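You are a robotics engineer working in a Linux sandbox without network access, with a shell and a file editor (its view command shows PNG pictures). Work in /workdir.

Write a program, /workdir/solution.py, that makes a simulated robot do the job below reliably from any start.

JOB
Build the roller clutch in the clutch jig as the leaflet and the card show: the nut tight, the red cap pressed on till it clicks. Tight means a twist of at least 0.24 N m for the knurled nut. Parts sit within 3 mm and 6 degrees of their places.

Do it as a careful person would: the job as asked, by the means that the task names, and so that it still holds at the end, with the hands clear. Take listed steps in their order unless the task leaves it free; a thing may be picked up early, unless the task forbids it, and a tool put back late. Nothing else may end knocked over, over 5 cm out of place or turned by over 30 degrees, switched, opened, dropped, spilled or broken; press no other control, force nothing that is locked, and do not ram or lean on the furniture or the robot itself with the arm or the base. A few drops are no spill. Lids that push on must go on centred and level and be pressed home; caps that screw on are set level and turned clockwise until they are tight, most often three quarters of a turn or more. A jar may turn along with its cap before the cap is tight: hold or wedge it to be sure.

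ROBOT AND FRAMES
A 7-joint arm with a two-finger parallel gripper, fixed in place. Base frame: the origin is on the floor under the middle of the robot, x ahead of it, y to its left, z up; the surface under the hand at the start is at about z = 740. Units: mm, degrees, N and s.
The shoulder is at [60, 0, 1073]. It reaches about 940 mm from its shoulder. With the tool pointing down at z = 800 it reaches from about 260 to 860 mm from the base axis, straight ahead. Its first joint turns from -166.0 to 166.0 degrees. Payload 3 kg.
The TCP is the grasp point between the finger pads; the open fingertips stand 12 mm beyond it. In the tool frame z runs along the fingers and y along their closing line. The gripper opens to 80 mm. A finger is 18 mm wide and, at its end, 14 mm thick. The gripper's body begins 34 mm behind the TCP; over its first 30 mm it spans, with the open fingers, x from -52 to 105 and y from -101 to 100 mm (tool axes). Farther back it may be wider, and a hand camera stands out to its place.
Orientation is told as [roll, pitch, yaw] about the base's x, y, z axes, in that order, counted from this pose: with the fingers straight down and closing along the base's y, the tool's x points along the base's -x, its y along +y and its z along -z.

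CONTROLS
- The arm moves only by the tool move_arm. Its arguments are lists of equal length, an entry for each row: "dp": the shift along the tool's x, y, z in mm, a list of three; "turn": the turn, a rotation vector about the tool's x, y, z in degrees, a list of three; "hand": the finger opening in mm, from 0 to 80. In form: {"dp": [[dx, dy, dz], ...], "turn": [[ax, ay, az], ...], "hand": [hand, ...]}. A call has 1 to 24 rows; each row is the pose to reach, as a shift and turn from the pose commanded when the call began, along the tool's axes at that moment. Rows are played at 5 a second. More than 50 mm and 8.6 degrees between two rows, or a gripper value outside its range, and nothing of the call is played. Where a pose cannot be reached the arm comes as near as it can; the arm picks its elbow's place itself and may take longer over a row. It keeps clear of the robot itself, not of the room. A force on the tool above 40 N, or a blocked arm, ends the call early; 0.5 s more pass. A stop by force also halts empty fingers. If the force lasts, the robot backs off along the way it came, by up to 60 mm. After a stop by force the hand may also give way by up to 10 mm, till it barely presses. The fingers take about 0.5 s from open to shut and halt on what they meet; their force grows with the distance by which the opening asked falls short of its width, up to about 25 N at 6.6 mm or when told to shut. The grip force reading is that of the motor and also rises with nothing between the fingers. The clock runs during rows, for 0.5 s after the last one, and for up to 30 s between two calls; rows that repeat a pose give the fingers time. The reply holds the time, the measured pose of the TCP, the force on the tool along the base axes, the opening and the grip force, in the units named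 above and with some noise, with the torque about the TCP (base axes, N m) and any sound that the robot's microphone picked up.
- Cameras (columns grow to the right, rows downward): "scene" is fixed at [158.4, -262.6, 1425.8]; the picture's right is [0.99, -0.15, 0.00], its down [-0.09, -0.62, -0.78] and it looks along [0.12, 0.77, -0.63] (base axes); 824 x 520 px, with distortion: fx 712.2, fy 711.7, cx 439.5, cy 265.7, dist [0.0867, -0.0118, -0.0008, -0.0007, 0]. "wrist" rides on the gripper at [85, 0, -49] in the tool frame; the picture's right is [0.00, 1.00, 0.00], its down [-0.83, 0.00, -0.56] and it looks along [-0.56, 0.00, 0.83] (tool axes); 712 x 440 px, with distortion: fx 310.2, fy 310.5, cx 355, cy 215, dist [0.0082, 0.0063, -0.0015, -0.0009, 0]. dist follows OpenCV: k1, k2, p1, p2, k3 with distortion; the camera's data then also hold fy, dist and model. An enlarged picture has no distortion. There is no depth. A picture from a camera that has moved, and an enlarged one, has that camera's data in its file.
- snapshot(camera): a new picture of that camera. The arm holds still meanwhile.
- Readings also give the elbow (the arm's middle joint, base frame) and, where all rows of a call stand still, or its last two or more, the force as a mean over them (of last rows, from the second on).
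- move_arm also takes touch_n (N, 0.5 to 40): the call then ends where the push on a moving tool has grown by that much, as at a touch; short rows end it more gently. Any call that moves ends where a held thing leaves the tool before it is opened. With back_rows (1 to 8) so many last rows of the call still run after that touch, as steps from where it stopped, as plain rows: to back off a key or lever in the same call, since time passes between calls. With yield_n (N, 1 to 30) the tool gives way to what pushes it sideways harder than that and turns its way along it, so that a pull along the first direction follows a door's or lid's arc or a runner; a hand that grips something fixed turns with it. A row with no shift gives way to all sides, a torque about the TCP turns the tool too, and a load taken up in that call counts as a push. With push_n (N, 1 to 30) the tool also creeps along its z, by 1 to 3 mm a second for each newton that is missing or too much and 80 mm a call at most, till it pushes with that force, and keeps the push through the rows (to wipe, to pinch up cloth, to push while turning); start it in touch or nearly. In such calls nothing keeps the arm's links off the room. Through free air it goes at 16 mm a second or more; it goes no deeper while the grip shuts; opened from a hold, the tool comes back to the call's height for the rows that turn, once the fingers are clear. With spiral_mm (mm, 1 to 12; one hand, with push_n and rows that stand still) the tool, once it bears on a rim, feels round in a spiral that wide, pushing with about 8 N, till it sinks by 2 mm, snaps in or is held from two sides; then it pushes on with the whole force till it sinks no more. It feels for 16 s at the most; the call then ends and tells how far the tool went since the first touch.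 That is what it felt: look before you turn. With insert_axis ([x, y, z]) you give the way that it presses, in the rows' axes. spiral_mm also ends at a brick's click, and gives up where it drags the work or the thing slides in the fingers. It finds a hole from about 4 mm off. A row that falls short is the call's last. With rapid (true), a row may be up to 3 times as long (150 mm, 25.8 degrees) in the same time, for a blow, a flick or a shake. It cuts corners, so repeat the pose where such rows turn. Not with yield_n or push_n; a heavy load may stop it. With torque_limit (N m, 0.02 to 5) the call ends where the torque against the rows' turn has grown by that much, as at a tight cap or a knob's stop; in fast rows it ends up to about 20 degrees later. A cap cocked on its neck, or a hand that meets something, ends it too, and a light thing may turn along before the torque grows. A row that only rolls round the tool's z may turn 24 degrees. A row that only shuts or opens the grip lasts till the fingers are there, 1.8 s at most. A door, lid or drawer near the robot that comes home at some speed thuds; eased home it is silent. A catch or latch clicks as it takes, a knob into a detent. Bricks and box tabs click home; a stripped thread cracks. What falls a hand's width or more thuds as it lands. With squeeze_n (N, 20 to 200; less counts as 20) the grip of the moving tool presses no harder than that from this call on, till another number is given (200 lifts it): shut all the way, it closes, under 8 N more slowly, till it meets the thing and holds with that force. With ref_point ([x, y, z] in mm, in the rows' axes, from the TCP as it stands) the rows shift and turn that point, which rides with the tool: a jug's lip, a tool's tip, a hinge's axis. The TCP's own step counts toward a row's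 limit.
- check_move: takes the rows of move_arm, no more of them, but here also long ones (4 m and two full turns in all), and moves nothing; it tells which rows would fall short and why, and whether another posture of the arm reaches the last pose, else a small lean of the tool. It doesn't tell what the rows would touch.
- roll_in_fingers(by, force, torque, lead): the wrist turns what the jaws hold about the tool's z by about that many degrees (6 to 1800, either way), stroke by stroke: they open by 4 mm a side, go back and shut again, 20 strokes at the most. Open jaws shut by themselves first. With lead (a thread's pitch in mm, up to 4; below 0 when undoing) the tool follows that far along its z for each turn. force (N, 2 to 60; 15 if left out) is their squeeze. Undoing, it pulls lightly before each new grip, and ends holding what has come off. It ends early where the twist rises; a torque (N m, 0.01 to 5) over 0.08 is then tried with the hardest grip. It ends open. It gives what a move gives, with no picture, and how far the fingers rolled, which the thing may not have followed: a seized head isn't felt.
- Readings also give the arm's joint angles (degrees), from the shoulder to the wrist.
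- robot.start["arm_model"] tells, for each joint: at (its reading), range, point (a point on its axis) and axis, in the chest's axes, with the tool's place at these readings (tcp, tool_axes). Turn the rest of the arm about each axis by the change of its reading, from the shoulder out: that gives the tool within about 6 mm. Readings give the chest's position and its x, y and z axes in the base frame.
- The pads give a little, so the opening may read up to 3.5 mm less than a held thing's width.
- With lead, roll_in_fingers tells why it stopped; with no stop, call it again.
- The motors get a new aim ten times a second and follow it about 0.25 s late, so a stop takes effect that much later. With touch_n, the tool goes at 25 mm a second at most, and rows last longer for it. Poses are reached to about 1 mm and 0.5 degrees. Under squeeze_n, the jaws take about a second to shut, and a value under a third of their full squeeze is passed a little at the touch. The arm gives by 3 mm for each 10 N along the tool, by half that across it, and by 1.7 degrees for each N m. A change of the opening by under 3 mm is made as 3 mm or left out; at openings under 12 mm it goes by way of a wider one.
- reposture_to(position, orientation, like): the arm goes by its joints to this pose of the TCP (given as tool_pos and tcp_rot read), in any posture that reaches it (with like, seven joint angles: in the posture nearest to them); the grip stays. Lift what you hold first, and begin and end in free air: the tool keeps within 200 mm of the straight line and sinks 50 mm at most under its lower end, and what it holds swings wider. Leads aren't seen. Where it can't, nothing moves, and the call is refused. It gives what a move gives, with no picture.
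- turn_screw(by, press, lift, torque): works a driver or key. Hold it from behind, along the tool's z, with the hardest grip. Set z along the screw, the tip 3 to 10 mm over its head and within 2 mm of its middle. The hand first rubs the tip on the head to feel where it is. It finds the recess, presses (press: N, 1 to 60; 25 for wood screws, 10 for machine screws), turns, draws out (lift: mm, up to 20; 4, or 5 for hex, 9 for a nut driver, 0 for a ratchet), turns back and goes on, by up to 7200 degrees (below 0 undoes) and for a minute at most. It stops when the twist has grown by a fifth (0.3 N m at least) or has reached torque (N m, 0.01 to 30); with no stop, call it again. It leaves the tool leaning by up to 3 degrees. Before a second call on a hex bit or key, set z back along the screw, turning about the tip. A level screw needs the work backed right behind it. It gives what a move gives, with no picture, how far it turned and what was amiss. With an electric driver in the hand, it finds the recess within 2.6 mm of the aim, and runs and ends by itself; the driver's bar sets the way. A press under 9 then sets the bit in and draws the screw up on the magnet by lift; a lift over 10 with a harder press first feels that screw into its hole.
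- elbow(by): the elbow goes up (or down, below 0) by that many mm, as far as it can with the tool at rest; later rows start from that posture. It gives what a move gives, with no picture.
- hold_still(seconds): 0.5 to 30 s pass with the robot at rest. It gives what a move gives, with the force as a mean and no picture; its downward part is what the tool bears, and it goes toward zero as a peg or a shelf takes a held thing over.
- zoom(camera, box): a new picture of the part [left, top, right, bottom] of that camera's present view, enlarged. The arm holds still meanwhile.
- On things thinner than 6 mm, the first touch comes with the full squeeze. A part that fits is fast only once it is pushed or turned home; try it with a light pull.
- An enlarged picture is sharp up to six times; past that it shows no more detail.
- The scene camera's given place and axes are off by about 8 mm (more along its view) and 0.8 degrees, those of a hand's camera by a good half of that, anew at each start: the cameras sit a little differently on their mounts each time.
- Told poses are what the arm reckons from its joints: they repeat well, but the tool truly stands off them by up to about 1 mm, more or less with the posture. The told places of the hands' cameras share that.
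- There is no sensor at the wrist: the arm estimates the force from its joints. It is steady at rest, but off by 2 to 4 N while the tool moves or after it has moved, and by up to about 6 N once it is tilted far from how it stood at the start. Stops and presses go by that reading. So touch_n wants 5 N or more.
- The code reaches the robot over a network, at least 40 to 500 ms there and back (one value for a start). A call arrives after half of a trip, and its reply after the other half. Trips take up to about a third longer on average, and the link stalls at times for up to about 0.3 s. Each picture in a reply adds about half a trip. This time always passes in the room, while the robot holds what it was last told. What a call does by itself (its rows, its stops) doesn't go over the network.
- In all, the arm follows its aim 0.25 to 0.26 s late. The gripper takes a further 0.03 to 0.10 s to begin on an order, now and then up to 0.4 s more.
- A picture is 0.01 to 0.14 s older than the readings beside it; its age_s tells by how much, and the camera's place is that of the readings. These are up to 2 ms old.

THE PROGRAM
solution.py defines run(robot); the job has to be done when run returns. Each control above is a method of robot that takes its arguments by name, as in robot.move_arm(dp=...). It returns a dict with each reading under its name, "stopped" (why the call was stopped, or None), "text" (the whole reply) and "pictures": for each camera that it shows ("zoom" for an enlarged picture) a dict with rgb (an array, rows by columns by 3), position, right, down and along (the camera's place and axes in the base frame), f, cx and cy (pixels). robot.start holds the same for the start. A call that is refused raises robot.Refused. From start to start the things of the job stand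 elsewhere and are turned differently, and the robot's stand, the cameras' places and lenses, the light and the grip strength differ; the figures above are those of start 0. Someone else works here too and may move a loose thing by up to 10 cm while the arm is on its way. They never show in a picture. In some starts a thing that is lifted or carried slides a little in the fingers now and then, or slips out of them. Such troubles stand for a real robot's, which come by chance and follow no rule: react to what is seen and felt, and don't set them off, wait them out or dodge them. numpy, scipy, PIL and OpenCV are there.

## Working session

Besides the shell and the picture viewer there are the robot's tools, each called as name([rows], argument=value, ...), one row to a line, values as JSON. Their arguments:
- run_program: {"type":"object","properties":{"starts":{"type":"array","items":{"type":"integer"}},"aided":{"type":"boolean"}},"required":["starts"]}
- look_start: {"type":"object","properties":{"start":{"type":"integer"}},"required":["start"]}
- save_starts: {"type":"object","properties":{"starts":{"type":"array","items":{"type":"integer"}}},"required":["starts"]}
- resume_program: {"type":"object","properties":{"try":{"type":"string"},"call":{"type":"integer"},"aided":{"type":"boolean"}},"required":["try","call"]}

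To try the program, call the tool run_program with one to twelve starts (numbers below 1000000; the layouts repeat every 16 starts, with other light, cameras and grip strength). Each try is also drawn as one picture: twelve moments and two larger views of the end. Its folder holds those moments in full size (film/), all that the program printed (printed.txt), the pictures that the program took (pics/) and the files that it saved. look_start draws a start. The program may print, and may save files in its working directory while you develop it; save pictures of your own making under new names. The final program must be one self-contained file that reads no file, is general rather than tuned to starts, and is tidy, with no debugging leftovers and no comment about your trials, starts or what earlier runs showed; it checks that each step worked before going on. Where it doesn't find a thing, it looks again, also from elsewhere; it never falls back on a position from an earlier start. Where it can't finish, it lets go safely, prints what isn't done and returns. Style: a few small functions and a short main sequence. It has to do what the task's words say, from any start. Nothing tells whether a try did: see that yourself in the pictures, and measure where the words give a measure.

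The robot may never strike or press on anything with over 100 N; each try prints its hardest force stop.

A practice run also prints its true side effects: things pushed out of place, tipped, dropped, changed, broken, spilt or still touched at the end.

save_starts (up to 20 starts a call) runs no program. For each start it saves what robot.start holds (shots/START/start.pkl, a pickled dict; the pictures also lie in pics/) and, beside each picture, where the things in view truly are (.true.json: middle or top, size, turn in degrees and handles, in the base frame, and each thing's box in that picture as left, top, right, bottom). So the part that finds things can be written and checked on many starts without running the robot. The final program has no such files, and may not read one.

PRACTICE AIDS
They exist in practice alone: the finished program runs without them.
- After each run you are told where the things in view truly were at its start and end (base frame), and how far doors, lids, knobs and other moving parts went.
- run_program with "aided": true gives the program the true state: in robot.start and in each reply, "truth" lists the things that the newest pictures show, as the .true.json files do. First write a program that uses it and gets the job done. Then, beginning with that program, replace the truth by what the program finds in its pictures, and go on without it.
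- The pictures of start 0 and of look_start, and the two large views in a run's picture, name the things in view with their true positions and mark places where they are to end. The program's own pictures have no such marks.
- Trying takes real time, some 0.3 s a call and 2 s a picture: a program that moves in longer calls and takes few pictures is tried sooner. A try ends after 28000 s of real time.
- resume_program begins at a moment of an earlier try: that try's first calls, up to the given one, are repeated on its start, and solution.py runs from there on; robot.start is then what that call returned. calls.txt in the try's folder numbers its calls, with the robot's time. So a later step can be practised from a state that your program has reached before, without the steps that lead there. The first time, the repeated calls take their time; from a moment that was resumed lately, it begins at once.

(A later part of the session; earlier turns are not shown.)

resume_program(try="070_start125", call=282, aided=true)

```text
start 125: the program ran to its end; ended at 466 s after 0 calls; force stops 1, the hardest at 40 N; side effects: clutch roller is still touched; picture: runs/076_start125/film.png
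truly, at the start (base frame, mm): clutch shaft middle [345.0, 543.0, 780.0], turned -56.0 degrees; bronze bush middle [6.0, 590.0, 744.0], turned 52.0 degrees; clutch drum middle [115.0, 688.0, 755.0], turned -91.0 degrees; cam star middle [225.0, 807.0, 750.0], turned -37.0 degrees; rubber spring middle [107.0, 485.0, 750.0], turned -123.0 degrees; steel roller middle [462.0, 591.0, 750.0], turned -96.0 degrees; rubber spring middle [86.0, 561.0, 750.0], turned -19.0 degrees; steel roller middle [143.0, 557.0, 750.0], turned -178.0 degrees; rubber spring middle [445.0, 538.0, 750.0], turned 60.0 degrees; steel roller middle [291.0, 651.0, 750.0], turned -72.0 degrees; rubber spring middle [498.0, 463.0, 750.0], turned 89.0 degrees; steel roller middle [244.0, 666.0, 750.0], turned 156.0 degrees; clutch cover middle [361.0, 332.0, 746.0], turned 12.0 degrees; knurled nut middle [533.0, 581.0, 745.0], turned 60.0 degrees; thread cap middle [189.0, 441.0, 747.0], turned 48.0 degrees
truly, at the end (base frame, mm): clutch shaft middle [267.0, 585.0, 790.0], turned -45.0 degrees; clutch drum middle [267.0, 586.0, 788.0], turned -105.0 degrees; cam star middle [267.0, 585.0, 789.0], turned -135.0 degrees; rubber spring middle [293.0, 571.0, 788.0], turned -93.0 degrees; steel roller middle [250.0, 609.0, 788.0], turned -50.0 degrees; rubber spring middle [281.0, 611.0, 788.0], turned -76.0 degrees; steel roller middle [244.0, 569.0, 788.0], turned -177.0 degrees; rubber spring middle [254.0, 559.0, 788.0], turned 30.0 degrees; steel roller middle [290.0, 603.0, 818.0], turned 123.0 degrees; rubber spring middle [241.0, 598.0, 788.0], turned 165.0 degrees; steel roller middle [283.0, 562.0, 788.0], turned 140.0 degrees; clutch cover middle [361.0, 332.0, 746.0], turned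 12.0 degrees; knurled nut middle [533.0, 581.0, 745.0], turned 60.0 degrees; thread cap middle [189.0, 441.0, 747.0], turned 48.0 degrees; clutch leaflet middle [542.0, 770.0, 873.0], turned -43.0 degrees; clutch card middle [156.0, 978.0, 829.0], turned -48.0 degrees
{'t': 465.6, 'stopped': None, 'tool_pos': [290.0, 601.0, 834.9], 'tcp_rot': [-0.1, -8.2, 59.5], 'wrist_force': [-0.7, -0.2, -2.4], 'opening': 12.0, 'heard': None}
```

```bash
cd /workdir; cp final_solution.py solution.py; cmp solution.py dev/clutch.py && echo restored
```

```text
restored
```

```bash
cd /workdir; cat > solution.py <<'E'
def run(robot):
    s = robot.start
    print({k: s.get(k) for k in ("t", "stopped", "tool_pos", "tcp_rot", "wrist_force", "opening", "heard", "joint angles", "elbow")})
E
```

```text
(no output)
```

resume_program(try="070_start125", call=271, aided=true)

```text
start 125: the program ran to its end; ended at 450 s after 0 calls; force stops 1, the hardest at 40 N; side effects: none; picture: runs/077_start125/film.png
truly, at the start (base frame, mm): clutch shaft middle [345.0, 543.0, 780.0], turned -56.0 degrees; bronze bush middle [6.0, 590.0, 744.0], turned 52.0 degrees; clutch drum middle [115.0, 688.0, 755.0], turned -91.0 degrees; cam star middle [225.0, 807.0, 750.0], turned -37.0 degrees; rubber spring middle [107.0, 485.0, 750.0], turned -123.0 degrees; steel roller middle [462.0, 591.0, 750.0], turned -96.0 degrees; rubber spring middle [86.0, 561.0, 750.0], turned -19.0 degrees; steel roller middle [143.0, 557.0, 750.0], turned -178.0 degrees; rubber spring middle [445.0, 538.0, 750.0], turned 60.0 degrees; steel roller middle [291.0, 651.0, 750.0], turned -72.0 degrees; rubber spring middle [498.0, 463.0, 750.0], turned 89.0 degrees; steel roller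 middle [244.0, 666.0, 750.0], turned 156.0 degrees; clutch cover middle [361.0, 332.0, 746.0], turned 12.0 degrees; knurled nut middle [533.0, 581.0, 745.0], turned 60.0 degrees; thread cap middle [189.0, 441.0, 747.0], turned 48.0 degrees
truly, at the end (base frame, mm): clutch shaft middle [267.0, 585.0, 790.0], turned -45.0 degrees; clutch drum middle [267.0, 586.0, 788.0], turned -105.0 degrees; cam star middle [267.0, 585.0, 789.0], turned -135.0 degrees; rubber spring middle [293.0, 571.0, 788.0], turned -93.0 degrees; steel roller middle [250.0, 609.0, 788.0], turned -50.0 degrees; rubber spring middle [281.0, 611.0, 788.0], turned -76.0 degrees; steel roller middle [244.0, 569.0, 788.0], turned -177.0 degrees; rubber spring middle [254.0, 559.0, 788.0], turned 30.0 degrees; steel roller middle [291.0, 651.0, 750.0], turned -72.0 degrees; rubber spring middle [241.0, 598.0, 788.0], turned 165.0 degrees; steel roller middle [283.0, 562.0, 788.0], turned 140.0 degrees; clutch cover middle [361.0, 332.0, 746.0], turned 12.0 degrees; thread cap middle [189.0, 441.0, 747.0], turned 48.0 degrees; clutch leaflet middle [542.0, 770.0, 873.0], turned -43.0 degrees; clutch card middle [156.0, 978.0, 829.0], turned -48.0 degrees; grey plug middle [27.0, 999.0, 747.0], turned -45.0 degrees
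{'t': 449.8, 'stopped': None, 'tool_pos': [292.1, 652.2, 785.0], 'tcp_rot': [0.1, -8.2, -135.1], 'wrist_force': [0.1, 0.3, -2.9], 'opening': 25.6, 'heard': None, 'joint angles': [49.5, 55.0, 26.2, 82.0, -22.1, 56.2, -144.1], 'elbow': [228.0, 253.1, 1193.9]}
```

```bash
cd /workdir; cp final_solution.py solution.py; cmp solution.py dev/clutch.py && echo restored
```

```text
restored
```

```bash
cd /workdir; cat > solution.py <<'E'
def run(robot):
    s = robot.start
    print({k: s.get(k) for k in ("t", "stopped", "tool_pos", "tcp_rot", "wrist_force", "opening", "heard")})
E
```

```text
(no output)
```

resume_program(try="070_start125", call=140, aided=true)

```text
start 125: the program ran to its end; ended at 240 s after 0 calls; force stops 0; side effects: none; picture: runs/078_start125/film.png
truly, at the start (base frame, mm): clutch shaft middle [345.0, 543.0, 780.0], turned -56.0 degrees; bronze bush middle [6.0, 590.0, 744.0], turned 52.0 degrees; clutch drum middle [115.0, 688.0, 755.0], turned -91.0 degrees; cam star middle [225.0, 807.0, 750.0], turned -37.0 degrees; rubber spring middle [107.0, 485.0, 750.0], turned -123.0 degrees; steel roller middle [462.0, 591.0, 750.0], turned -96.0 degrees; rubber spring middle [86.0, 561.0, 750.0], turned -19.0 degrees; steel roller middle [143.0, 557.0, 750.0], turned -178.0 degrees; rubber spring middle [445.0, 538.0, 750.0], turned 60.0 degrees; steel roller middle [291.0, 651.0, 750.0], turned -72.0 degrees; rubber spring middle [498.0, 463.0, 750.0], turned 89.0 degrees; steel roller middle [244.0, 666.0, 750.0], turned 156.0 degrees; clutch cover middle [361.0, 332.0, 746.0], turned 12.0 degrees; knurled nut middle [533.0, 581.0, 745.0], turned 60.0 degrees; thread cap middle [189.0, 441.0, 747.0], turned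 48.0 degrees
truly, at the end (base frame, mm): clutch shaft middle [267.0, 585.0, 790.0], turned -45.0 degrees; clutch drum middle [267.0, 586.0, 788.0], turned -105.0 degrees; cam star middle [267.0, 585.0, 789.0], turned -135.0 degrees; rubber spring middle [107.0, 485.0, 750.0], turned -123.0 degrees; steel roller middle [462.0, 591.0, 750.0], turned -96.0 degrees; rubber spring middle [86.0, 561.0, 750.0], turned -19.0 degrees; steel roller middle [143.0, 557.0, 750.0], turned -178.0 degrees; steel roller middle [291.0, 651.0, 750.0], turned -72.0 degrees; steel roller middle [244.0, 666.0, 750.0], turned 156.0 degrees; clutch cover middle [361.0, 332.0, 746.0], turned 12.0 degrees; thread cap middle [189.0, 441.0, 747.0], turned 48.0 degrees; clutch leaflet middle [542.0, 770.0, 873.0], turned -43.0 degrees; clutch card middle [156.0, 978.0, 829.0], turned -48.0 degrees
{'t': 240.2, 'stopped': None, 'tool_pos': [264.9, 587.5, 819.5], 'tcp_rot': [0.1, 24.1, 135.1], 'wrist_force': [-1.3, 0.5, -2.4], 'opening': 46.7, 'heard': None}
```

```bash
cd /workdir; cp final_solution.py solution.py; cmp solution.py dev/clutch.py && echo restored; grep -n "force on the tool\|blocked" runs/0[3-6]*/log.txt | grep -v "as much as was asked" | cut -c1-260 | tail -12
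```

```text
restored
runs/035_start79/log.txt:1:  #1 t0.8 move_a {'n': 1, 'd': [0.0, 0.0, -37.5], 'h': 80.0} -> [-157.6, 459.3, 1072.9] [0.1, 0.0, 0.0] F [-1.7, 0.1, 0.2] Tz 0.05 op 80.1 0.0 j3 25.6 stopped in row 1: the arm was blocked (arm near the robot's body); the commanded p
runs/035_start79/log.txt:2:  #2 t1.6 move_a {'n': 1, 'd': [0.0, 0.0, -37.3], 'h': 80.0} -> [-157.6, 459.3, 1073.0] [0.1, 0.0, 0.0] F [-1.5, -0.4, 0.4] Tz -0.07 op 80.1 0.3 j3 25.8 stopped in row 1: the arm was blocked (arm near the robot's body); the commanded
runs/036_start68/log.txt:465:  #225 t367.8 move_a {'n': 2, 'd': [0.0, -0.0, 0.0], 'h': 0.0, 'squeeze_n': 25} -> [394.1, 117.0, 764.7] [0.1, 0.1, 14.9] F [0.4, -0.7, -0.6] Tz 0.09 op 10.8 21.2 j3 0.7 stopped in row 1: the force on the tool passed its limit at 4
runs/036_start68/log.txt:1292:  #672 t1158.9 move_a {'n': 4, 'd': [6.8, -0.1, 16.7], 'h': 24.0, 'touch_n': 8} -> [378.7, 139.0, 755.8] [0.1, -22.2, -58.4] F [0.2, 1.7, -1.1] Tz 0.02 op 23.1 0.1 j3 134.6 stopped in row 4: the force on the tool passed its limit 
runs/039_start42/log.txt:1:  #1 t0.9 move_a {'n': 2, 'd': [0.0, 0.0, -53.2], 'h': 80.0} -> [-134.7, 451.1, 1057.1] [0.1, 0.0, 0.0] F [0.3, 0.7, 0.0] Tz -0.03 op 80.1 0.0 j3 29.9 stopped in row 2: the arm was blocked (arm near the robot's body); the commanded p
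runs/039_start42/log.txt:2:  #2 t1.9 move_a {'n': 2, 'd': [-0.0, 0.0, -53.0], 'h': 80.0} -> [-134.6, 451.0, 1057.0] [0.1, 0.0, 0.0] F [2.0, -0.4, 0.8] Tz -0.09 op 80.1 0.0 j3 30.1 stopped in row 1: the arm was blocked (arm near the robot's body); the commanded
runs/057_start79/log.txt:1:  #1 t0.8 move_a {'n': 1, 'd': [0.0, 0.0, -37.5], 'h': 80.0} -> [-157.6, 459.3, 1072.9] [0.1, 0.0, 0.0] F [-1.7, 0.1, 0.2] Tz 0.05 op 80.1 0.0 j3 25.6 stopped in row 1: the arm was blocked (arm near the robot's body); the commanded p
runs/057_start79/log.txt:2:  #2 t1.6 move_a {'n': 1, 'd': [0.0, 0.0, -37.3], 'h': 80.0} -> [-157.6, 459.3, 1072.9] [0.0, 0.0, 0.0] F [-1.5, -0.4, 0.5] Tz -0.07 op 80.1 0.3 j3 25.8 stopped in row 1: the arm was blocked (arm near the robot's body); the commanded
runs/060_start102/log.txt:214:EVENT OutOfReach the way is blocked
```

```bash
cd /workdir; sed -n 461,468p runs/036_start68/log.txt | cut -c1-420; cat > solution.py <<'E'
def run(robot):
    s = robot.start
    print({k: s.get(k) for k in ("t", "stopped", "tool_pos", "tcp_rot", "wrist_force", "opening", "heard")})
E
```

```text
  #223 zoom {'camera': 'wrist', 'box': [294, 245, 423, 325]} 
      measure rubber spring [392.87 116.51 739.01] ypr [120.   0.   0.] s0.79
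SIGHT True rubber spring [392.87 116.51 739.01] ypr [120.   0.   0.] s0.89 | T [394.0, 117.0, 750.0] y-127.0 t0 z[740.0, 760.0]
  #224 t366.4 move_a {'n': 4, 'd': [-0.3, 0.1, 18.4], 'h': 24.0, 'touch_n': 8} -> [394.1, 117.0, 763.5] [0.1, 0.1, 14.9] F [0.7, 0.1, -1.0] Tz -0.18 op 23.5 0.2 j3 0.7  
  #225 t367.8 move_a {'n': 2, 'd': [0.0, -0.0, 0.0], 'h': 0.0, 'squeeze_n': 25} -> [394.1, 117.0, 764.7] [0.1, 0.1, 14.9] F [0.4, -0.7, -0.6] Tz 0.09 op 10.8 21.2 j3 0.7 stopped in row 1: the force on the tool passed its limit at 40 N (the readings are from after the stop); the commanded pose is now the measured one {'mean force': [0.39, 0.0, 0.23], 'stops so far': '1, the hardest at 40 N', 'stopped in row 1': 'the f
TAKE True rubber spring [393.44 116.65 738.52] ypr [120.   0.   0.] s0.89 held rubber spring [ 0.68 -0.   26.18] ypr [-180.    0. -180.] s0.00
  #226 t369.1 move_a {'n': 2, 'd': [0.0, -0.0, -40.0], 'h': 0.0} -> [393.7, 116.7, 804.2] [0.0, 0.2, 15.0] F [0.0, 0.5, -0.3] Tz -0.11 op 10.6 21.6 j3 2.2  {'stops so far': '1, the hardest at 40 N'}
  #227 t370.4 move_a {'n': 2, 'd': [0.0, 0.0, 30.6], 'h': 0.0} -> [394.3, 116.8, 772.9] [0.1, -0.1, 15.0] F [-0.8, 0.0, -0.8] Tz 0.24 op 10.6 21.4 j3 1.3  {'stops so far': '1, the hardest at 40 N'}
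```

resume_program(try="070_start125", call=205, aided=true)

```text
start 125: the program ran to its end; ended at 341 s after 0 calls; force stops 1, the hardest at 40 N; side effects: clutch spring is still touched; picture: runs/079_start125/film.png
truly, at the start (base frame, mm): clutch shaft middle [345.0, 543.0, 780.0], turned -56.0 degrees; bronze bush middle [6.0, 590.0, 744.0], turned 52.0 degrees; clutch drum middle [115.0, 688.0, 755.0], turned -91.0 degrees; cam star middle [225.0, 807.0, 750.0], turned -37.0 degrees; rubber spring middle [107.0, 485.0, 750.0], turned -123.0 degrees; steel roller middle [462.0, 591.0, 750.0], turned -96.0 degrees; rubber spring middle [86.0, 561.0, 750.0], turned -19.0 degrees; steel roller middle [143.0, 557.0, 750.0], turned -178.0 degrees; rubber spring middle [445.0, 538.0, 750.0], turned 60.0 degrees; steel roller middle [291.0, 651.0, 750.0], turned -72.0 degrees; rubber spring middle [498.0, 463.0, 750.0], turned 89.0 degrees; steel roller middle [244.0, 666.0, 750.0], turned 156.0 degrees; clutch cover middle [361.0, 332.0, 746.0], turned 12.0 degrees; knurled nut middle [533.0, 581.0, 745.0], turned 60.0 degrees; thread cap middle [189.0, 441.0, 747.0], turned 48.0 degrees
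truly, at the end (base frame, mm): clutch drum middle [267.0, 586.0, 788.0], turned -105.0 degrees; rubber spring middle [86.0, 562.0, 750.0], turned -16.0 degrees; steel roller middle [143.0, 557.0, 750.0], turned -178.0 degrees; steel roller middle [291.0, 651.0, 750.0], turned -72.0 degrees; steel roller middle [244.0, 666.0, 750.0], turned 156.0 degrees; knurled nut middle [533.0, 581.0, 745.0], turned 60.0 degrees; grey lead middle [-82.0, 891.0, 743.0]; grey lead middle [-114.0, 924.0, 743.0]; clutch card middle [156.0, 978.0, 829.0], turned -48.0 degrees; grey plug middle [27.0, 999.0, 747.0], turned -45.0 degrees
{'t': 340.4, 'stopped': None, 'tool_pos': [86.8, 562.4, 766.6], 'tcp_rot': [0.0, -0.1, 89.8], 'wrist_force': [-1.4, -0.7, -1.1], 'opening': 10.3, 'heard': None}
```

```bash
cd /workdir; cp final_solution.py solution.py; cmp solution.py dev/clutch.py && echo restored
```

```text
restored
```

```bash
cd /workdir; cat > solution.py <<'E'
def run(robot):
    s = robot.start
    print({k: s.get(k) for k in ("t", "stopped", "tool_pos", "tcp_rot", "wrist_force", "opening", "heard")})
E
```

```text
(no output)
```

resume_program(try="070_start125", call=151, aided=true)

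```text
start 125: the program ran to its end; ended at 258 s after 0 calls; force stops 0; side effects: clutch spring is still touched; picture: runs/080_start125/film.png
truly, at the start (base frame, mm): clutch shaft middle [345.0, 543.0, 780.0], turned -56.0 degrees; bronze bush middle [6.0, 590.0, 744.0], turned 52.0 degrees; clutch drum middle [115.0, 688.0, 755.0], turned -91.0 degrees; cam star middle [225.0, 807.0, 750.0], turned -37.0 degrees; rubber spring middle [107.0, 485.0, 750.0], turned -123.0 degrees; steel roller middle [462.0, 591.0, 750.0], turned -96.0 degrees; rubber spring middle [86.0, 561.0, 750.0], turned -19.0 degrees; steel roller middle [143.0, 557.0, 750.0], turned -178.0 degrees; rubber spring middle [445.0, 538.0, 750.0], turned 60.0 degrees; steel roller middle [291.0, 651.0, 750.0], turned -72.0 degrees; rubber spring middle [498.0, 463.0, 750.0], turned 89.0 degrees; steel roller middle [244.0, 666.0, 750.0], turned 156.0 degrees; clutch cover middle [361.0, 332.0, 746.0], turned 12.0 degrees; knurled nut middle [533.0, 581.0, 745.0], turned 60.0 degrees; thread cap middle [189.0, 441.0, 747.0], turned 48.0 degrees
truly, at the end (base frame, mm): clutch shaft middle [267.0, 585.0, 790.0], turned -45.0 degrees; clutch drum middle [267.0, 586.0, 788.0], turned -105.0 degrees; cam star middle [267.0, 585.0, 789.0], turned -135.0 degrees; rubber spring middle [107.0, 485.0, 750.0], turned -123.0 degrees; steel roller middle [462.0, 591.0, 750.0], turned -96.0 degrees; rubber spring middle [86.0, 561.0, 750.0], turned -19.0 degrees; steel roller middle [143.0, 557.0, 750.0], turned -178.0 degrees; rubber spring middle [445.0, 538.0, 750.0], turned 60.0 degrees; steel roller middle [291.0, 651.0, 750.0], turned -72.0 degrees; rubber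 spring middle [498.0, 463.0, 750.0], turned 89.0 degrees; steel roller middle [244.0, 666.0, 750.0], turned 156.0 degrees; clutch cover middle [361.0, 332.0, 746.0], turned 12.0 degrees; knurled nut middle [533.0, 581.0, 745.0], turned 60.0 degrees; thread cap middle [189.0, 441.0, 747.0], turned 48.0 degrees; clutch leaflet middle [542.0, 770.0, 873.0], turned -43.0 degrees
{'t': 258.0, 'stopped': None, 'tool_pos': [499.6, 463.6, 765.0], 'tcp_rot': [-0.2, 0.0, 45.0], 'wrist_force': [-0.6, -0.7, 0.1], 'opening': 10.4, 'heard': None}
```

resume_program(try="070_start125", call=169, aided=true)

```text
start 125: the program ran to its end; ended at 286 s after 0 calls; force stops 0; side effects: clutch spring is still touched; picture: runs/081_start125/film.png
truly, at the start (base frame, mm): clutch shaft middle [345.0, 543.0, 780.0], turned -56.0 degrees; bronze bush middle [6.0, 590.0, 744.0], turned 52.0 degrees; clutch drum middle [115.0, 688.0, 755.0], turned -91.0 degrees; cam star middle [225.0, 807.0, 750.0], turned -37.0 degrees; rubber spring middle [107.0, 485.0, 750.0], turned -123.0 degrees; steel roller middle [462.0, 591.0, 750.0], turned -96.0 degrees; rubber spring middle [86.0, 561.0, 750.0], turned -19.0 degrees; steel roller middle [143.0, 557.0, 750.0], turned -178.0 degrees; rubber spring middle [445.0, 538.0, 750.0], turned 60.0 degrees; steel roller middle [291.0, 651.0, 750.0], turned -72.0 degrees; rubber spring middle [498.0, 463.0, 750.0], turned 89.0 degrees; steel roller middle [244.0, 666.0, 750.0], turned 156.0 degrees; clutch cover middle [361.0, 332.0, 746.0], turned 12.0 degrees; knurled nut middle [533.0, 581.0, 745.0], turned 60.0 degrees; thread cap middle [189.0, 441.0, 747.0], turned 48.0 degrees
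truly, at the end (base frame, mm): clutch shaft middle [267.0, 585.0, 790.0], turned -45.0 degrees; clutch drum middle [267.0, 586.0, 788.0], turned -105.0 degrees; cam star middle [267.0, 585.0, 789.0], turned -135.0 degrees; rubber spring middle [107.0, 485.0, 750.0], turned -123.0 degrees; steel roller middle [462.0, 591.0, 750.0], turned -96.0 degrees; rubber spring middle [86.0, 561.0, 750.0], turned -19.0 degrees; steel roller middle [143.0, 557.0, 750.0], turned -178.0 degrees; rubber spring middle [445.0, 538.0, 750.0], turned 60.0 degrees; steel roller middle [291.0, 651.0, 750.0], turned -72.0 degrees; rubber spring middle [241.0, 598.0, 788.0], turned 164.0 degrees; steel roller middle [244.0, 666.0, 750.0], turned 156.0 degrees; clutch cover middle [361.0, 332.0, 746.0], turned 12.0 degrees; knurled nut middle [533.0, 581.0, 745.0], turned 60.0 degrees; thread cap middle [189.0, 441.0, 747.0], turned 48.0 degrees; clutch leaflet middle [542.0, 770.0, 873.0], turned -43.0 degrees
{'t': 285.7, 'stopped': None, 'tool_pos': [445.4, 538.3, 766.0], 'tcp_rot': [0.0, 0.2, 60.0], 'wrist_force': [-1.3, 0.0, -0.9], 'opening': 10.4, 'heard': None}
```

resume_program(try="070_start125", call=186, aided=true)

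```text
start 125: the program ran to its end; ended at 312 s after 0 calls; force stops 0; side effects: clutch spring is still touched; picture: runs/082_start125/film.png
truly, at the start (base frame, mm): clutch shaft middle [345.0, 543.0, 780.0], turned -56.0 degrees; bronze bush middle [6.0, 590.0, 744.0], turned 52.0 degrees; clutch drum middle [115.0, 688.0, 755.0], turned -91.0 degrees; cam star middle [225.0, 807.0, 750.0], turned -37.0 degrees; rubber spring middle [107.0, 485.0, 750.0], turned -123.0 degrees; steel roller middle [462.0, 591.0, 750.0], turned -96.0 degrees; rubber spring middle [86.0, 561.0, 750.0], turned -19.0 degrees; steel roller middle [143.0, 557.0, 750.0], turned -178.0 degrees; rubber spring middle [445.0, 538.0, 750.0], turned 60.0 degrees; steel roller middle [291.0, 651.0, 750.0], turned -72.0 degrees; rubber spring middle [498.0, 463.0, 750.0], turned 89.0 degrees; steel roller middle [244.0, 666.0, 750.0], turned 156.0 degrees; clutch cover middle [361.0, 332.0, 746.0], turned 12.0 degrees; knurled nut middle [533.0, 581.0, 745.0], turned 60.0 degrees; thread cap middle [189.0, 441.0, 747.0], turned 48.0 degrees
truly, at the end (base frame, mm): clutch shaft middle [267.0, 585.0, 790.0], turned -45.0 degrees; clutch drum middle [267.0, 586.0, 788.0], turned -105.0 degrees; cam star middle [267.0, 585.0, 789.0], turned -135.0 degrees; rubber spring middle [107.0, 485.0, 750.0], turned -123.0 degrees; steel roller middle [462.0, 591.0, 750.0], turned -96.0 degrees; rubber spring middle [86.0, 561.0, 750.0], turned -19.0 degrees; steel roller middle [143.0, 557.0, 750.0], turned -178.0 degrees; rubber spring middle [254.0, 559.0, 788.0], turned 30.0 degrees; steel roller middle [291.0, 651.0, 750.0], turned -72.0 degrees; rubber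 spring middle [241.0, 598.0, 788.0], turned 164.0 degrees; steel roller middle [244.0, 666.0, 750.0], turned 156.0 degrees; knurled nut middle [533.0, 581.0, 745.0], turned 60.0 degrees; thread cap middle [189.0, 441.0, 747.0], turned 48.0 degrees; grey lead middle [-82.0, 891.0, 743.0]
{'t': 311.4, 'stopped': None, 'tool_pos': [107.5, 486.0, 765.8], 'tcp_rot': [-0.2, -0.3, 90.1], 'wrist_force': [-0.3, 0.1, 3.2], 'opening': 10.4, 'heard': None}
```

```bash
cd /workdir; cp final_solution.py solution.py; cmp solution.py dev/clutch.py && cmp solution.py runs/070_start118/solution.py && echo restored
```

```text
restored
```

```bash
cd /workdir; cat > solution.py <<'E'
def run(robot):
    s = robot.start
    print({k: s.get(k) for k in ("t", "stopped", "tool_pos", "tcp_rot", "wrist_force", "opening", "heard")})
E
```

```text
(no output)
```

resume_program(try="070_start125", call=194, aided=true)

```text
start 125: the program ran to its end; ended at 324 s after 0 calls; force stops 0; side effects: none; picture: runs/083_start125/film.png
truly, at the start (base frame, mm): clutch shaft middle [345.0, 543.0, 780.0], turned -56.0 degrees; bronze bush middle [6.0, 590.0, 744.0], turned 52.0 degrees; clutch drum middle [115.0, 688.0, 755.0], turned -91.0 degrees; cam star middle [225.0, 807.0, 750.0], turned -37.0 degrees; rubber spring middle [107.0, 485.0, 750.0], turned -123.0 degrees; steel roller middle [462.0, 591.0, 750.0], turned -96.0 degrees; rubber spring middle [86.0, 561.0, 750.0], turned -19.0 degrees; steel roller middle [143.0, 557.0, 750.0], turned -178.0 degrees; rubber spring middle [445.0, 538.0, 750.0], turned 60.0 degrees; steel roller middle [291.0, 651.0, 750.0], turned -72.0 degrees; rubber spring middle [498.0, 463.0, 750.0], turned 89.0 degrees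; steel roller middle [244.0, 666.0, 750.0], turned 156.0 degrees; clutch cover middle [361.0, 332.0, 746.0], turned 12.0 degrees; knurled nut middle [533.0, 581.0, 745.0], turned 60.0 degrees; thread cap middle [189.0, 441.0, 747.0], turned 48.0 degrees
truly, at the end (base frame, mm): clutch shaft middle [267.0, 585.0, 790.0], turned -45.0 degrees; clutch drum middle [267.0, 586.0, 788.0], turned -105.0 degrees; cam star middle [267.0, 585.0, 789.0], turned -135.0 degrees; rubber spring middle [293.0, 571.0, 788.0], turned -93.0 degrees; rubber spring middle [86.0, 561.0, 750.0], turned -19.0 degrees; steel roller middle [143.0, 557.0, 750.0], turned -178.0 degrees; rubber spring middle [254.0, 559.0, 788.0], turned 30.0 degrees; steel roller middle [291.0, 651.0, 750.0], turned -72.0 degrees; rubber spring middle [241.0, 598.0, 788.0], turned 164.0 degrees; steel roller middle [244.0, 666.0, 750.0], turned 156.0 degrees; clutch cover middle [361.0, 332.0, 746.0], turned 12.0 degrees; thread cap middle [189.0, 441.0, 747.0], turned 48.0 degrees; clutch leaflet middle [542.0, 770.0, 873.0], turned -43.0 degrees; clutch card middle [156.0, 978.0, 829.0], turned -48.0 degrees
{'t': 324.3, 'stopped': None, 'tool_pos': [291.5, 571.4, 815.7], 'tcp_rot': [-3.8, -1.1, 120.0], 'wrist_force': [-2.4, 0.9, -2.5], 'opening': 18.4, 'heard': None}
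```

resume_program(try="070_start125", call=204, aided=true)

```text
start 125: the program ran to its end; ended at 340 s after 0 calls; force stops 1, the hardest at 40 N; side effects: clutch spring is still touched; picture: runs/084_start125/film.png
truly, at the start (base frame, mm): clutch shaft middle [345.0, 543.0, 780.0], turned -56.0 degrees; bronze bush middle [6.0, 590.0, 744.0], turned 52.0 degrees; clutch drum middle [115.0, 688.0, 755.0], turned -91.0 degrees; cam star middle [225.0, 807.0, 750.0], turned -37.0 degrees; rubber spring middle [107.0, 485.0, 750.0], turned -123.0 degrees; steel roller middle [462.0, 591.0, 750.0], turned -96.0 degrees; rubber spring middle [86.0, 561.0, 750.0], turned -19.0 degrees; steel roller middle [143.0, 557.0, 750.0], turned -178.0 degrees; rubber spring middle [445.0, 538.0, 750.0], turned 60.0 degrees; steel roller middle [291.0, 651.0, 750.0], turned -72.0 degrees; rubber spring middle [498.0, 463.0, 750.0], turned 89.0 degrees; steel roller middle [244.0, 666.0, 750.0], turned 156.0 degrees; clutch cover middle [361.0, 332.0, 746.0], turned 12.0 degrees; knurled nut middle [533.0, 581.0, 745.0], turned 60.0 degrees; thread cap middle [189.0, 441.0, 747.0], turned 48.0 degrees
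truly, at the end (base frame, mm): clutch drum middle [267.0, 586.0, 788.0], turned -105.0 degrees; rubber spring middle [86.0, 562.0, 750.0], turned -16.0 degrees; steel roller middle [143.0, 557.0, 750.0], turned -178.0 degrees; steel roller middle [291.0, 651.0, 750.0], turned -72.0 degrees; steel roller middle [244.0, 666.0, 750.0], turned 156.0 degrees; knurled nut middle [533.0, 581.0, 745.0], turned 60.0 degrees; grey lead middle [-82.0, 891.0, 743.0]; grey lead middle [-114.0, 924.0, 743.0]; clutch card middle [156.0, 978.0, 829.0], turned -48.0 degrees; grey plug middle [27.0, 999.0, 747.0], turned -45.0 degrees
{'t': 339.8, 'stopped': 'stopped in row 2: the force on the tool passed its limit at 40 N (the readings are from after the stop); the commanded pose is now the measured one', 'tool_pos': [86.7, 562.4, 766.5], 'tcp_rot': [0.0, 0.0, 89.9], 'wrist_force': [-1.1, -1.6, -0.5], 'opening': 10.3, 'heard': None}
```

```bash
cd /workdir; cp final_solution.py solution.py; cmp solution.py dev/clutch.py && cmp solution.py runs/070_start118/solution.py && echo restored; sed -n 184,206p runs/070_start125/calls.txt | tr '\n' ';'
```

```text
restored
184 307.7 s zoom;185 309.8 s move_arm;186 311.4 s move_arm;187 312.2 s check_move;188 317.1 s move_arm;189 318.7 s move_arm;190 319.0 s zoom;191 319.9 s zoom;192 321.3 s move_arm;193 322.9 s move_arm;194 324.3 s move_arm;195 325.9 s move_arm;196 327.5 s move_arm;197 327.8 s zoom;198 330.4 s check_move;199 333.8 s move_arm;200 334.1 s zoom;201 335.9 s move_arm;202 336.2 s zoom;203 338.2 s move_arm;204 339.8 s move_arm;205 340.4 s check_move;206 345.4 s move_arm;
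```

```bash
cd /workdir; cmp solution.py runs/070_start118/solution.py && echo same
```

```text
same
```

run_program(starts=[130,131,132,133,134,135,136,137,138,139,140,141])

```text
start 130: the program ran to its end; ended at 893 s after 507 calls; force stops 0; side effects: none; picture: runs/085_start130/film.png
truly, at the start (base frame, mm): clutch shaft middle [644.0, -71.0, 780.0], turned 18.0 degrees; bronze bush middle [579.0, -310.0, 744.0], turned 37.0 degrees; clutch drum middle [519.0, -174.0, 755.0], turned 79.0 degrees; cam star middle [327.0, -238.0, 750.0], turned -141.0 degrees; rubber spring middle [378.0, -115.0, 750.0], turned 49.0 degrees; steel roller middle [363.0, -399.0, 750.0], turned -160.0 degrees; rubber spring middle [396.0, -156.0, 750.0], turned -32.0 degrees; steel roller middle [376.0, -296.0, 750.0], turned 97.0 degrees; rubber spring middle [213.0, -369.0, 750.0], turned 37.0 degrees; steel roller middle [510.0, -389.0, 750.0], turned 15.0 degrees; rubber spring middle [192.0, -344.0, 750.0], turned 19.0 degrees; steel roller middle [251.0, -443.0, 750.0], turned 50.0 degrees; clutch cover middle [399.0, -537.0, 746.0], turned 141.0 degrees; knurled nut middle [160.0, -377.0, 745.0], turned 130.0 degrees; thread cap middle [423.0, -87.0, 747.0], turned -63.0 degrees; clutch card middle [754.0, -274.0, 829.0], turned -167.0 degrees
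truly, at the end (base frame, mm): clutch drum middle [443.0, -337.0, 788.0], turned 65.0 degrees; cam star middle [443.0, -337.0, 789.0], turned -136.0 degrees; clutch cover middle [443.0, -337.0, 805.0], turned 149.0 degrees; knurled nut middle [443.0, -337.0, 817.0], turned 149.0 degrees; thread cap middle [443.0, -337.0, 831.0], turned -93.0 degrees; clutch leaflet middle [618.0, -613.0, 873.0], turned -131.0 degrees; clutch card middle [754.0, -274.0, 829.0], turned -167.0 degrees
The clutch is built: the nut is tight and the cap has clicked.

start 131: the program ran to its end; ended at 614 s after 348 calls; force stops 1, the hardest at 40 N; side effects: none; picture: runs/085_start131/film.png
truly, at the start (base frame, mm): clutch shaft middle [372.0, 602.0, 780.0], turned -137.0 degrees; bronze bush middle [314.0, 341.0, 744.0], turned -142.0 degrees; clutch drum middle [121.0, 685.0, 755.0], turned -24.0 degrees; cam star middle [161.0, 531.0, 750.0], turned -45.0 degrees; rubber spring middle [453.0, 416.0, 750.0], turned 24.0 degrees; steel roller middle [505.0, 156.0, 750.0], turned 65.0 degrees; rubber spring middle [373.0, 377.0, 750.0], turned 81.0 degrees; steel roller middle [513.0, 635.0, 750.0], turned -180.0 degrees; rubber spring middle [291.0, 487.0, 750.0], turned 99.0 degrees; steel roller middle [352.0, 452.0, 750.0], turned 33.0 degrees; rubber spring middle [309.0, 446.0, 750.0], turned -149.0 degrees; steel roller middle [624.0, 450.0, 750.0], turned -104.0 degrees; clutch cover middle [547.0, 309.0, 746.0], turned -76.0 degrees; knurled nut middle [675.0, 422.0, 745.0], turned -139.0 degrees; thread cap middle [495.0, 451.0, 747.0], turned 138.0 degrees
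truly, at the end (base frame, mm): clutch drum middle [408.0, 515.0, 788.0], turned -55.0 degrees; clutch cover middle [408.0, 514.0, 805.0], turned -47.0 degrees; knurled nut middle [408.0, 514.0, 817.0], turned -122.0 degrees; thread cap middle [408.0, 514.0, 832.0], turned 93.0 degrees; clutch leaflet middle [698.0, 686.0, 873.0], turned -46.0 degrees; clutch card middle [325.0, 862.0, 829.0], turned -28.0 degrees
The clutch is built: the nut is tight and the cap has clicked.

start 132: the program ran to its end; ended at 825 s after 463 calls; force stops 0; side effects: none; picture: runs/085_start132/film.png
truly, at the start (base frame, mm): clutch shaft middle [697.0, -43.0, 780.0], turned -44.0 degrees; bronze bush middle [526.0, 226.0, 744.0], turned 53.0 degrees; clutch drum middle [523.0, 418.0, 755.0], turned -8.0 degrees; cam star middle [370.0, 395.0, 750.0], turned -150.0 degrees; rubber spring middle [665.0, -164.0, 750.0], turned 109.0 degrees; steel roller middle [656.0, 113.0, 750.0], turned 167.0 degrees; rubber spring middle [458.0, 95.0, 750.0], turned 134.0 degrees; steel roller middle [364.0, -85.0, 750.0], turned 135.0 degrees; rubber spring middle [741.0, 115.0, 750.0], turned 14.0 degrees; steel roller middle [666.0, 279.0, 750.0], turned 46.0 degrees; rubber spring middle [653.0, 39.0, 750.0], turned -67.0 degrees; steel roller middle [532.0, -122.0, 750.0], turned 55.0 degrees; clutch cover middle [453.0, 5.0, 746.0], turned -85.0 degrees; knurled nut middle [473.0, 314.0, 745.0], turned -106.0 degrees; thread cap middle [543.0, 319.0, 747.0], turned -65.0 degrees; clutch leaflet middle [872.0, 110.0, 873.0], turned -88.0 degrees
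truly, at the end (base frame, mm): clutch shaft middle [552.0, 125.0, 790.0], turned -91.0 degrees; clutch drum middle [552.0, 125.0, 788.0], turned -38.0 degrees; cam star middle [552.0, 125.0, 789.0], turned 179.0 degrees; steel roller middle [547.0, 97.0, 788.0], turned -86.0 degrees; clutch cover middle [552.0, 125.0, 805.0], turned -72.0 degrees; knurled nut middle [552.0, 125.0, 817.0], turned -135.0 degrees; thread cap middle [552.0, 125.0, 831.0], turned -81.0 degrees; clutch leaflet middle [872.0, 110.0, 873.0], turned -88.0 degrees; clutch card middle [793.0, 457.0, 829.0], turned -108.0 degrees
The clutch is built: the nut is tight and the cap has clicked.

start 133: the program ran to its end; ended at 779 s after 431 calls; force stops 0; side effects: none; picture: runs/085_start133/film.png
truly, at the start (base frame, mm): clutch shaft middle [593.0, 390.0, 780.0], turned 99.0 degrees; bronze bush middle [654.0, 275.0, 744.0], turned 104.0 degrees; clutch drum middle [537.0, 488.0, 755.0], turned 75.0 degrees; cam star middle [384.0, 427.0, 750.0], turned -62.0 degrees; rubber spring middle [444.0, 340.0, 750.0], turned -88.0 degrees; steel roller middle [535.0, 162.0, 750.0], turned 61.0 degrees; rubber spring middle [417.0, 132.0, 750.0], turned -144.0 degrees; steel roller middle [535.0, 65.0, 750.0], turned -32.0 degrees; rubber spring middle [511.0, 286.0, 750.0], turned 96.0 degrees; steel roller middle [418.0, 16.0, 750.0], turned 117.0 degrees; rubber spring middle [363.0, 185.0, 750.0], turned -56.0 degrees; steel roller middle [505.0, 350.0, 750.0], turned -180.0 degrees; clutch cover middle [616.0, 11.0, 746.0], turned 135.0 degrees; knurled nut middle [479.0, 151.0, 745.0], turned 168.0 degrees; thread cap middle [576.0, 273.0, 747.0],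 turned 41.0 degrees
truly, at the end (base frame, mm): clutch drum middle [502.0, 225.0, 788.0], turned 58.0 degrees; cam star middle [502.0, 225.0, 789.0], turned -91.0 degrees; rubber spring middle [474.0, 234.0, 788.0], turned -146.0 degrees; rubber spring middle [493.0, 197.0, 788.0], turned 65.0 degrees; steel roller middle [474.0, 221.0, 788.0], turned 164.0 degrees; clutch cover middle [502.0, 225.0, 805.0], turned 164.0 degrees; knurled nut middle [502.0, 225.0, 817.0], turned 95.0 degrees; thread cap middle [502.0, 225.0, 831.0], turned 71.0 degrees; clutch leaflet middle [805.0, 209.0, 873.0], turned -92.0 degrees; clutch card middle [711.0, 552.0, 829.0], turned -127.0 degrees
The clutch is built: the nut is tight and the cap has clicked.

start 134: the program ran to its end; ended at 715 s after 353 calls; force stops 0; side effects: none; picture: runs/085_start134/film.png
truly, at the start (base frame, mm): clutch shaft middle [296.0, 435.0, 780.0], turned 129.0 degrees; bronze bush middle [420.0, 319.0, 744.0], turned -119.0 degrees; clutch drum middle [279.0, 806.0, 755.0], turned -72.0 degrees; cam star middle [119.0, 727.0, 750.0], turned 169.0 degrees; rubber spring middle [583.0, 466.0, 750.0], turned -43.0 degrees; steel roller middle [422.0, 420.0, 750.0], turned -68.0 degrees; rubber spring middle [505.0, 313.0, 750.0], turned -127.0 degrees; steel roller middle [623.0, 605.0, 750.0], turned -47.0 degrees; rubber spring middle [553.0, 547.0, 750.0], turned 104.0 degrees; steel roller middle [470.0, 413.0, 750.0], turned 141.0 degrees; rubber spring middle [632.0, 459.0, 750.0], turned -4.0 degrees; steel roller middle [543.0, 453.0, 750.0], turned -71.0 degrees; clutch cover middle [420.0, 742.0, 746.0], turned 126.0 degrees; knurled nut middle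 [367.0, 578.0, 745.0], turned -171.0 degrees; thread cap middle [540.0, 391.0, 747.0], turned -76.0 degrees
truly, at the end (base frame, mm): clutch drum middle [444.0, 549.0, 788.0], turned 139.0 degrees; clutch cover middle [444.0, 549.0, 805.0], turned -40.0 degrees; knurled nut middle [443.0, 549.0, 817.0], turned 100.0 degrees; thread cap middle [443.0, 549.0, 831.0], turned -61.0 degrees; clutch leaflet middle [663.0, 769.0, 873.0], turned -45.0 degrees
The clutch is built: the nut is tight and the cap has clicked.

start 135: the program ran to its end; ended at 709 s after 368 calls; force stops 0; side effects: none; picture: runs/085_start135/film.png
truly, at the start (base frame, mm): clutch shaft middle [389.0, 314.0, 780.0], turned -45.0 degrees; bronze bush middle [409.0, 153.0, 744.0], turned 8.0 degrees; clutch drum middle [640.0, 298.0, 755.0], turned -79.0 degrees; cam star middle [511.0, 392.0, 750.0], turned 0.0 degrees; rubber spring middle [604.0, -149.0, 750.0], turned -53.0 degrees; steel roller middle [545.0, -114.0, 750.0], turned 93.0 degrees; rubber spring middle [545.0, 293.0, 750.0], turned -148.0 degrees; steel roller middle [672.0, -161.0, 750.0], turned -38.0 degrees; rubber spring middle [671.0, 10.0, 750.0], turned -137.0 degrees; steel roller middle [473.0, 163.0, 750.0], turned -177.0 degrees; rubber spring middle [635.0, -83.0, 750.0], turned -153.0 degrees; steel roller middle [616.0, 32.0, 750.0], turned 93.0 degrees; clutch cover middle [467.0, -57.0, 746.0], turned 22.0 degrees; knurled nut middle [677.0, 121.0, 745.0], turned -176.0 degrees; thread cap middle [631.0, 119.0, 747.0], turned -1.0 degrees; grey plug middle [369.0, 588.0, 747.0], turned -90.0 degrees
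truly, at the end (base frame, mm): clutch drum middle [553.0, 126.0, 788.0], turned -95.0 degrees; cam star middle [552.0, 125.0, 789.0], turned -1.0 degrees; clutch cover middle [553.0, 125.0, 805.0], turned 51.0 degrees; knurled nut middle [552.0, 125.0, 817.0], turned 155.0 degrees; thread cap middle [552.0, 125.0, 831.0], turned -152.0 degrees; clutch leaflet middle [852.0, 82.0, 873.0], turned -88.0 degrees
The clutch is built: the nut is tight and the cap has clicked.

start 136: the program ran to its end; ended at 726 s after 352 calls; force stops 0; side effects: none; picture: runs/085_start136/film.png
truly, at the start (base frame, mm): clutch shaft middle [349.0, 335.0, 780.0], turned -51.0 degrees; bronze bush middle [500.0, -16.0, 744.0], turned -56.0 degrees; clutch drum middle [454.0, 420.0, 755.0], turned 76.0 degrees; cam star middle [376.0, 156.0, 750.0], turned 3.0 degrees; rubber spring middle [407.0, 305.0, 750.0], turned 107.0 degrees; steel roller middle [535.0, 269.0, 750.0], turned -126.0 degrees; rubber spring middle [546.0, -98.0, 750.0], turned -117.0 degrees; steel roller middle [579.0, -43.0, 750.0], turned -180.0 degrees; rubber spring middle [342.0, 222.0, 750.0], turned 109.0 degrees; steel roller middle [361.0, 98.0, 750.0], turned 86.0 degrees; rubber spring middle [474.0, -161.0, 750.0], turned -63.0 degrees; steel roller middle [434.0, 68.0, 750.0], turned -45.0 degrees; clutch cover middle [628.0, 231.0, 746.0], turned -146.0 degrees; knurled nut middle [369.0, 50.0, 745.0], turned -90.0 degrees; thread cap middle [319.0, -141.0, 747.0], turned -1.0 degrees; grey plug middle [319.0, 588.0, 747.0], turned -90.0 degrees
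truly, at the end (base frame, mm): clutch drum middle [502.0, 125.0, 788.0], turned 44.0 degrees; steel roller middle [497.0, 97.0, 788.0], turned -1.0 degrees; clutch cover middle [502.0, 125.0, 805.0], turned -148.0 degrees; knurled nut middle [502.0, 125.0, 817.0], turned -104.0 degrees; thread cap middle [502.0, 125.0, 832.0], turned 60.0 degrees; clutch leaflet middle [815.0, 115.0, 873.0], turned -94.0 degrees; clutch card middle [730.0, 471.0, 829.0], turned -75.0 degrees
The clutch is built: the nut is tight and the cap has clicked.

start 137: the program ran to its end; ended at 978 s after 470 calls; force stops 0; side effects: none; picture: runs/085_start137/film.png
truly, at the start (base frame, mm): clutch shaft middle [28.0, 557.0, 780.0], turned 165.0 degrees; bronze bush middle [158.0, 496.0, 744.0], turned 58.0 degrees; clutch drum middle [94.0, 829.0, 755.0], turned 132.0 degrees; cam star middle [131.0, 711.0, 750.0], turned 46.0 degrees; rubber spring middle [424.0, 337.0, 750.0], turned 114.0 degrees; steel roller middle [157.0, 427.0, 750.0], turned -35.0 degrees; rubber spring middle [359.0, 616.0, 750.0], turned -130.0 degrees; steel roller middle [328.0, 484.0, 750.0], turned -46.0 degrees; rubber spring middle [433.0, 515.0, 750.0], turned -92.0 degrees; steel roller middle [290.0, 660.0, 750.0], turned 86.0 degrees; rubber spring middle [245.0, 514.0, 750.0], turned 180.0 degrees; steel roller middle [359.0, 546.0, 750.0], turned -22.0 degrees; clutch cover middle [232.0, 784.0, 746.0], turned -134.0 degrees; knurled nut middle [305.0, 397.0, 745.0], turned 109.0 degrees; thread cap middle [332.0, 578.0, 747.0], turned 158.0 degrees
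truly, at the end (base frame, mm): clutch drum middle [231.0, 620.0, 788.0], turned 83.0 degrees; cam star middle [231.0, 620.0, 789.0], turned -46.0 degrees; rubber spring middle [204.0, 607.0, 788.0], turned -114.0 degrees; steel roller middle [256.0, 606.0, 788.0], turned -22.0 degrees; rubber spring middle [244.0, 595.0, 788.0], turned -106.0 degrees; steel roller middle [214.0, 598.0, 788.0], turned -38.0 degrees; clutch cover middle [231.0, 620.0, 805.0], turned -130.0 degrees; knurled nut middle [231.0, 620.0, 817.0], turned 108.0 degrees; thread cap middle [232.0, 620.0, 832.0], turned -141.0 degrees; clutch leaflet middle [464.0, 825.0, 873.0], turned -48.0 degrees; clutch card middle [154.0, 1010.0, 829.0], turned -65.0 degrees
The clutch is built: the nut is tight and the cap has clicked.

start 138: the program ran to its end; ended at 626 s after 350 calls; force stops 0; side effects: none; picture: runs/085_start138/film.png
truly, at the start (base frame, mm): clutch shaft middle [234.0, 563.0, 780.0], turned 50.0 degrees; bronze bush middle [87.0, 471.0, 744.0], turned -4.0 degrees; clutch drum middle [238.0, 769.0, 755.0], turned 31.0 degrees; cam star middle [97.0, 583.0, 750.0], turned -146.0 degrees; rubber spring middle [503.0, 567.0, 750.0], turned 156.0 degrees; steel roller middle [493.0, 402.0, 750.0], turned -93.0 degrees; rubber spring middle [452.0, 521.0, 750.0], turned -127.0 degrees; steel roller middle [403.0, 479.0, 750.0], turned -159.0 degrees; rubber spring middle [145.0, 526.0, 750.0], turned -15.0 degrees; steel roller middle [283.0, 371.0, 750.0], turned 45.0 degrees; rubber spring middle [531.0, 330.0, 750.0], turned 169.0 degrees; steel roller middle [429.0, 419.0, 750.0], turned 127.0 degrees; clutch cover middle [220.0, 414.0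, 746.0], turned -93.0 degrees; knurled nut middle [450.0, 305.0, 745.0], turned -19.0 degrees; thread cap middle [570.0, 450.0, 747.0], turned -29.0 degrees; grey plug middle [-120.0, 712.0, 747.0], turned -45.0 degrees
truly, at the end (base frame, mm): clutch drum middle [338.0, 515.0, 788.0], turned -44.0 degrees; clutch cover middle [338.0, 515.0, 805.0], turned -109.0 degrees; knurled nut middle [337.0, 514.0, 817.0], turned -16.0 degrees; thread cap middle [337.0, 514.0, 831.0], turned -15.0 degrees; clutch leaflet middle [549.0, 706.0, 873.0], turned -47.0 degrees
The clutch is built: the nut is tight and the cap has clicked.

start 139: the program ran to its end; ended at 720 s after 391 calls; force stops 0; side effects: none; picture: runs/085_start139/film.png
truly, at the start (base frame, mm): clutch shaft middle [328.0, 695.0, 780.0], turned 13.0 degrees; bronze bush middle [50.0, 710.0, 744.0], turned 72.0 degrees; clutch drum middle [169.0, 780.0, 755.0], turned 32.0 degrees; cam star middle [191.0, 378.0, 750.0], turned 133.0 degrees; rubber spring middle [95.0, 540.0, 750.0], turned -22.0 degrees; steel roller middle [395.0, 582.0, 750.0], turned -120.0 degrees; rubber spring middle [432.0, 445.0, 750.0], turned 38.0 degrees; steel roller middle [399.0, 509.0, 750.0], turned 133.0 degrees; rubber spring middle [311.0, 636.0, 750.0], turned -143.0 degrees; steel roller middle [381.0, 622.0, 750.0], turned 169.0 degrees; rubber spring middle [442.0, 331.0, 750.0], turned 120.0 degrees; steel roller middle [504.0, 508.0, 750.0], turned -134.0 degrees; clutch cover middle [183.0, 600.0, 746.0], turned -66.0 degrees; knurled nut middle [161.0, 467.0, 745.0], turned 134.0 degrees; thread cap middle [533.0, 406.0, 747.0], turned -135.0 degrees
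truly, at the end (base frame, mm): clutch drum middle [302.0, 550.0, 788.0], turned 61.0 degrees; steel roller middle [278.0, 535.0, 788.0], turned 73.0 degrees; clutch cover middle [303.0, 550.0, 805.0], turned -112.0 degrees; knurled nut middle [302.0, 549.0, 817.0], turned 107.0 degrees; thread cap middle [302.0, 549.0, 831.0], turned -117.0 degrees; clutch leaflet middle [518.0, 768.0, 873.0], turned -44.0 degrees
The clutch is built: the nut is tight and the cap has clicked.

start 140: the program ran to its end; ended at 809 s after 349 calls; force stops 0; side effects: none; picture: runs/085_start140/film.png
truly, at the start (base frame, mm): clutch shaft middle [235.0, 407.0, 780.0], turned -110.0 degrees; bronze bush middle [56.0, 729.0, 744.0], turned 167.0 degrees; clutch drum middle [359.0, 725.0, 755.0], turned -129.0 degrees; cam star middle [140.0, 614.0, 750.0], turned -137.0 degrees; rubber spring middle [438.0, 601.0, 750.0], turned -101.0 degrees; steel roller middle [316.0, 484.0, 750.0], turned 26.0 degrees; rubber spring middle [387.0, 475.0, 750.0], turned 65.0 degrees; steel roller middle [403.0, 243.0, 750.0], turned 81.0 degrees; rubber spring middle [498.0, 467.0, 750.0], turned 67.0 degrees; steel roller middle [317.0, 659.0, 750.0], turned 27.0 degrees; rubber spring middle [384.0, 407.0, 750.0], turned 171.0 degrees; steel roller middle [449.0, 677.0, 750.0], turned -159.0 degrees; clutch cover middle [558.0, 525.0, 746.0], turned 20.0 degrees; knurled nut middle [361.0, 343.0, 745.0], turned -152.0 degrees; thread cap middle [256.0, 500.0, 747.0], turned -96.0 degrees
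truly, at the end (base frame, mm): clutch drum middle [373.0, 550.0, 788.0], turned 172.0 degrees; cam star middle [373.0, 550.0, 789.0], turned -137.0 degrees; rubber spring middle [359.0, 523.0, 788.0], turned -128.0 degrees; steel roller middle [350.0, 533.0, 788.0], turned 14.0 degrees; clutch cover middle [373.0, 550.0, 805.0], turned 34.0 degrees; knurled nut middle [373.0, 549.0, 817.0], turned -152.0 degrees; thread cap middle [373.0, 549.0, 831.0], turned -111.0 degrees; clutch leaflet middle [625.0, 732.0, 873.0], turned -50.0 degrees
The clutch is built: the nut is tight and the cap has clicked.

start 141: the program ran to its end; ended at 729 s after 377 calls; force stops 0; side effects: none; picture: runs/085_start141/film.png
truly, at the start (base frame, mm): clutch shaft middle [345.0, 543.0, 780.0], turned -56.0 degrees; bronze bush middle [6.0, 590.0, 744.0], turned 52.0 degrees; clutch drum middle [115.0, 688.0, 755.0], turned -91.0 degrees; cam star middle [225.0, 807.0, 750.0], turned -37.0 degrees; rubber spring middle [107.0, 485.0, 750.0], turned -123.0 degrees; steel roller middle [462.0, 591.0, 750.0], turned -96.0 degrees; rubber spring middle [86.0, 561.0, 750.0], turned -19.0 degrees; steel roller middle [143.0, 557.0, 750.0], turned -178.0 degrees; rubber spring middle [445.0, 538.0, 750.0], turned 60.0 degrees; steel roller middle [291.0, 651.0, 750.0], turned -72.0 degrees; rubber spring middle [498.0, 463.0, 750.0], turned 89.0 degrees; steel roller middle [244.0, 666.0, 750.0], turned 156.0 degrees; clutch cover middle [361.0, 332.0, 746.0], turned 12.0 degrees; knurled nut middle [533.0, 581.0, 745.0], turned 60.0 degrees; thread cap middle [189.0, 441.0, 747.0], turned 48.0 degrees
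truly, at the end (base frame, mm): clutch drum middle [266.0, 586.0, 788.0], turned -106.0 degrees; clutch cover middle [267.0, 585.0, 805.0], turned 40.0 degrees; knurled nut middle [267.0, 585.0, 817.0], turned 76.0 degrees; thread cap middle [267.0, 585.0, 831.0], turned 48.0 degrees; clutch leaflet middle [542.0, 770.0, 873.0], turned -43.0 degrees; clutch card middle [156.0, 978.0, 829.0], turned -48.0 degrees
The clutch is built: the nut is tight and the cap has clicked.
```

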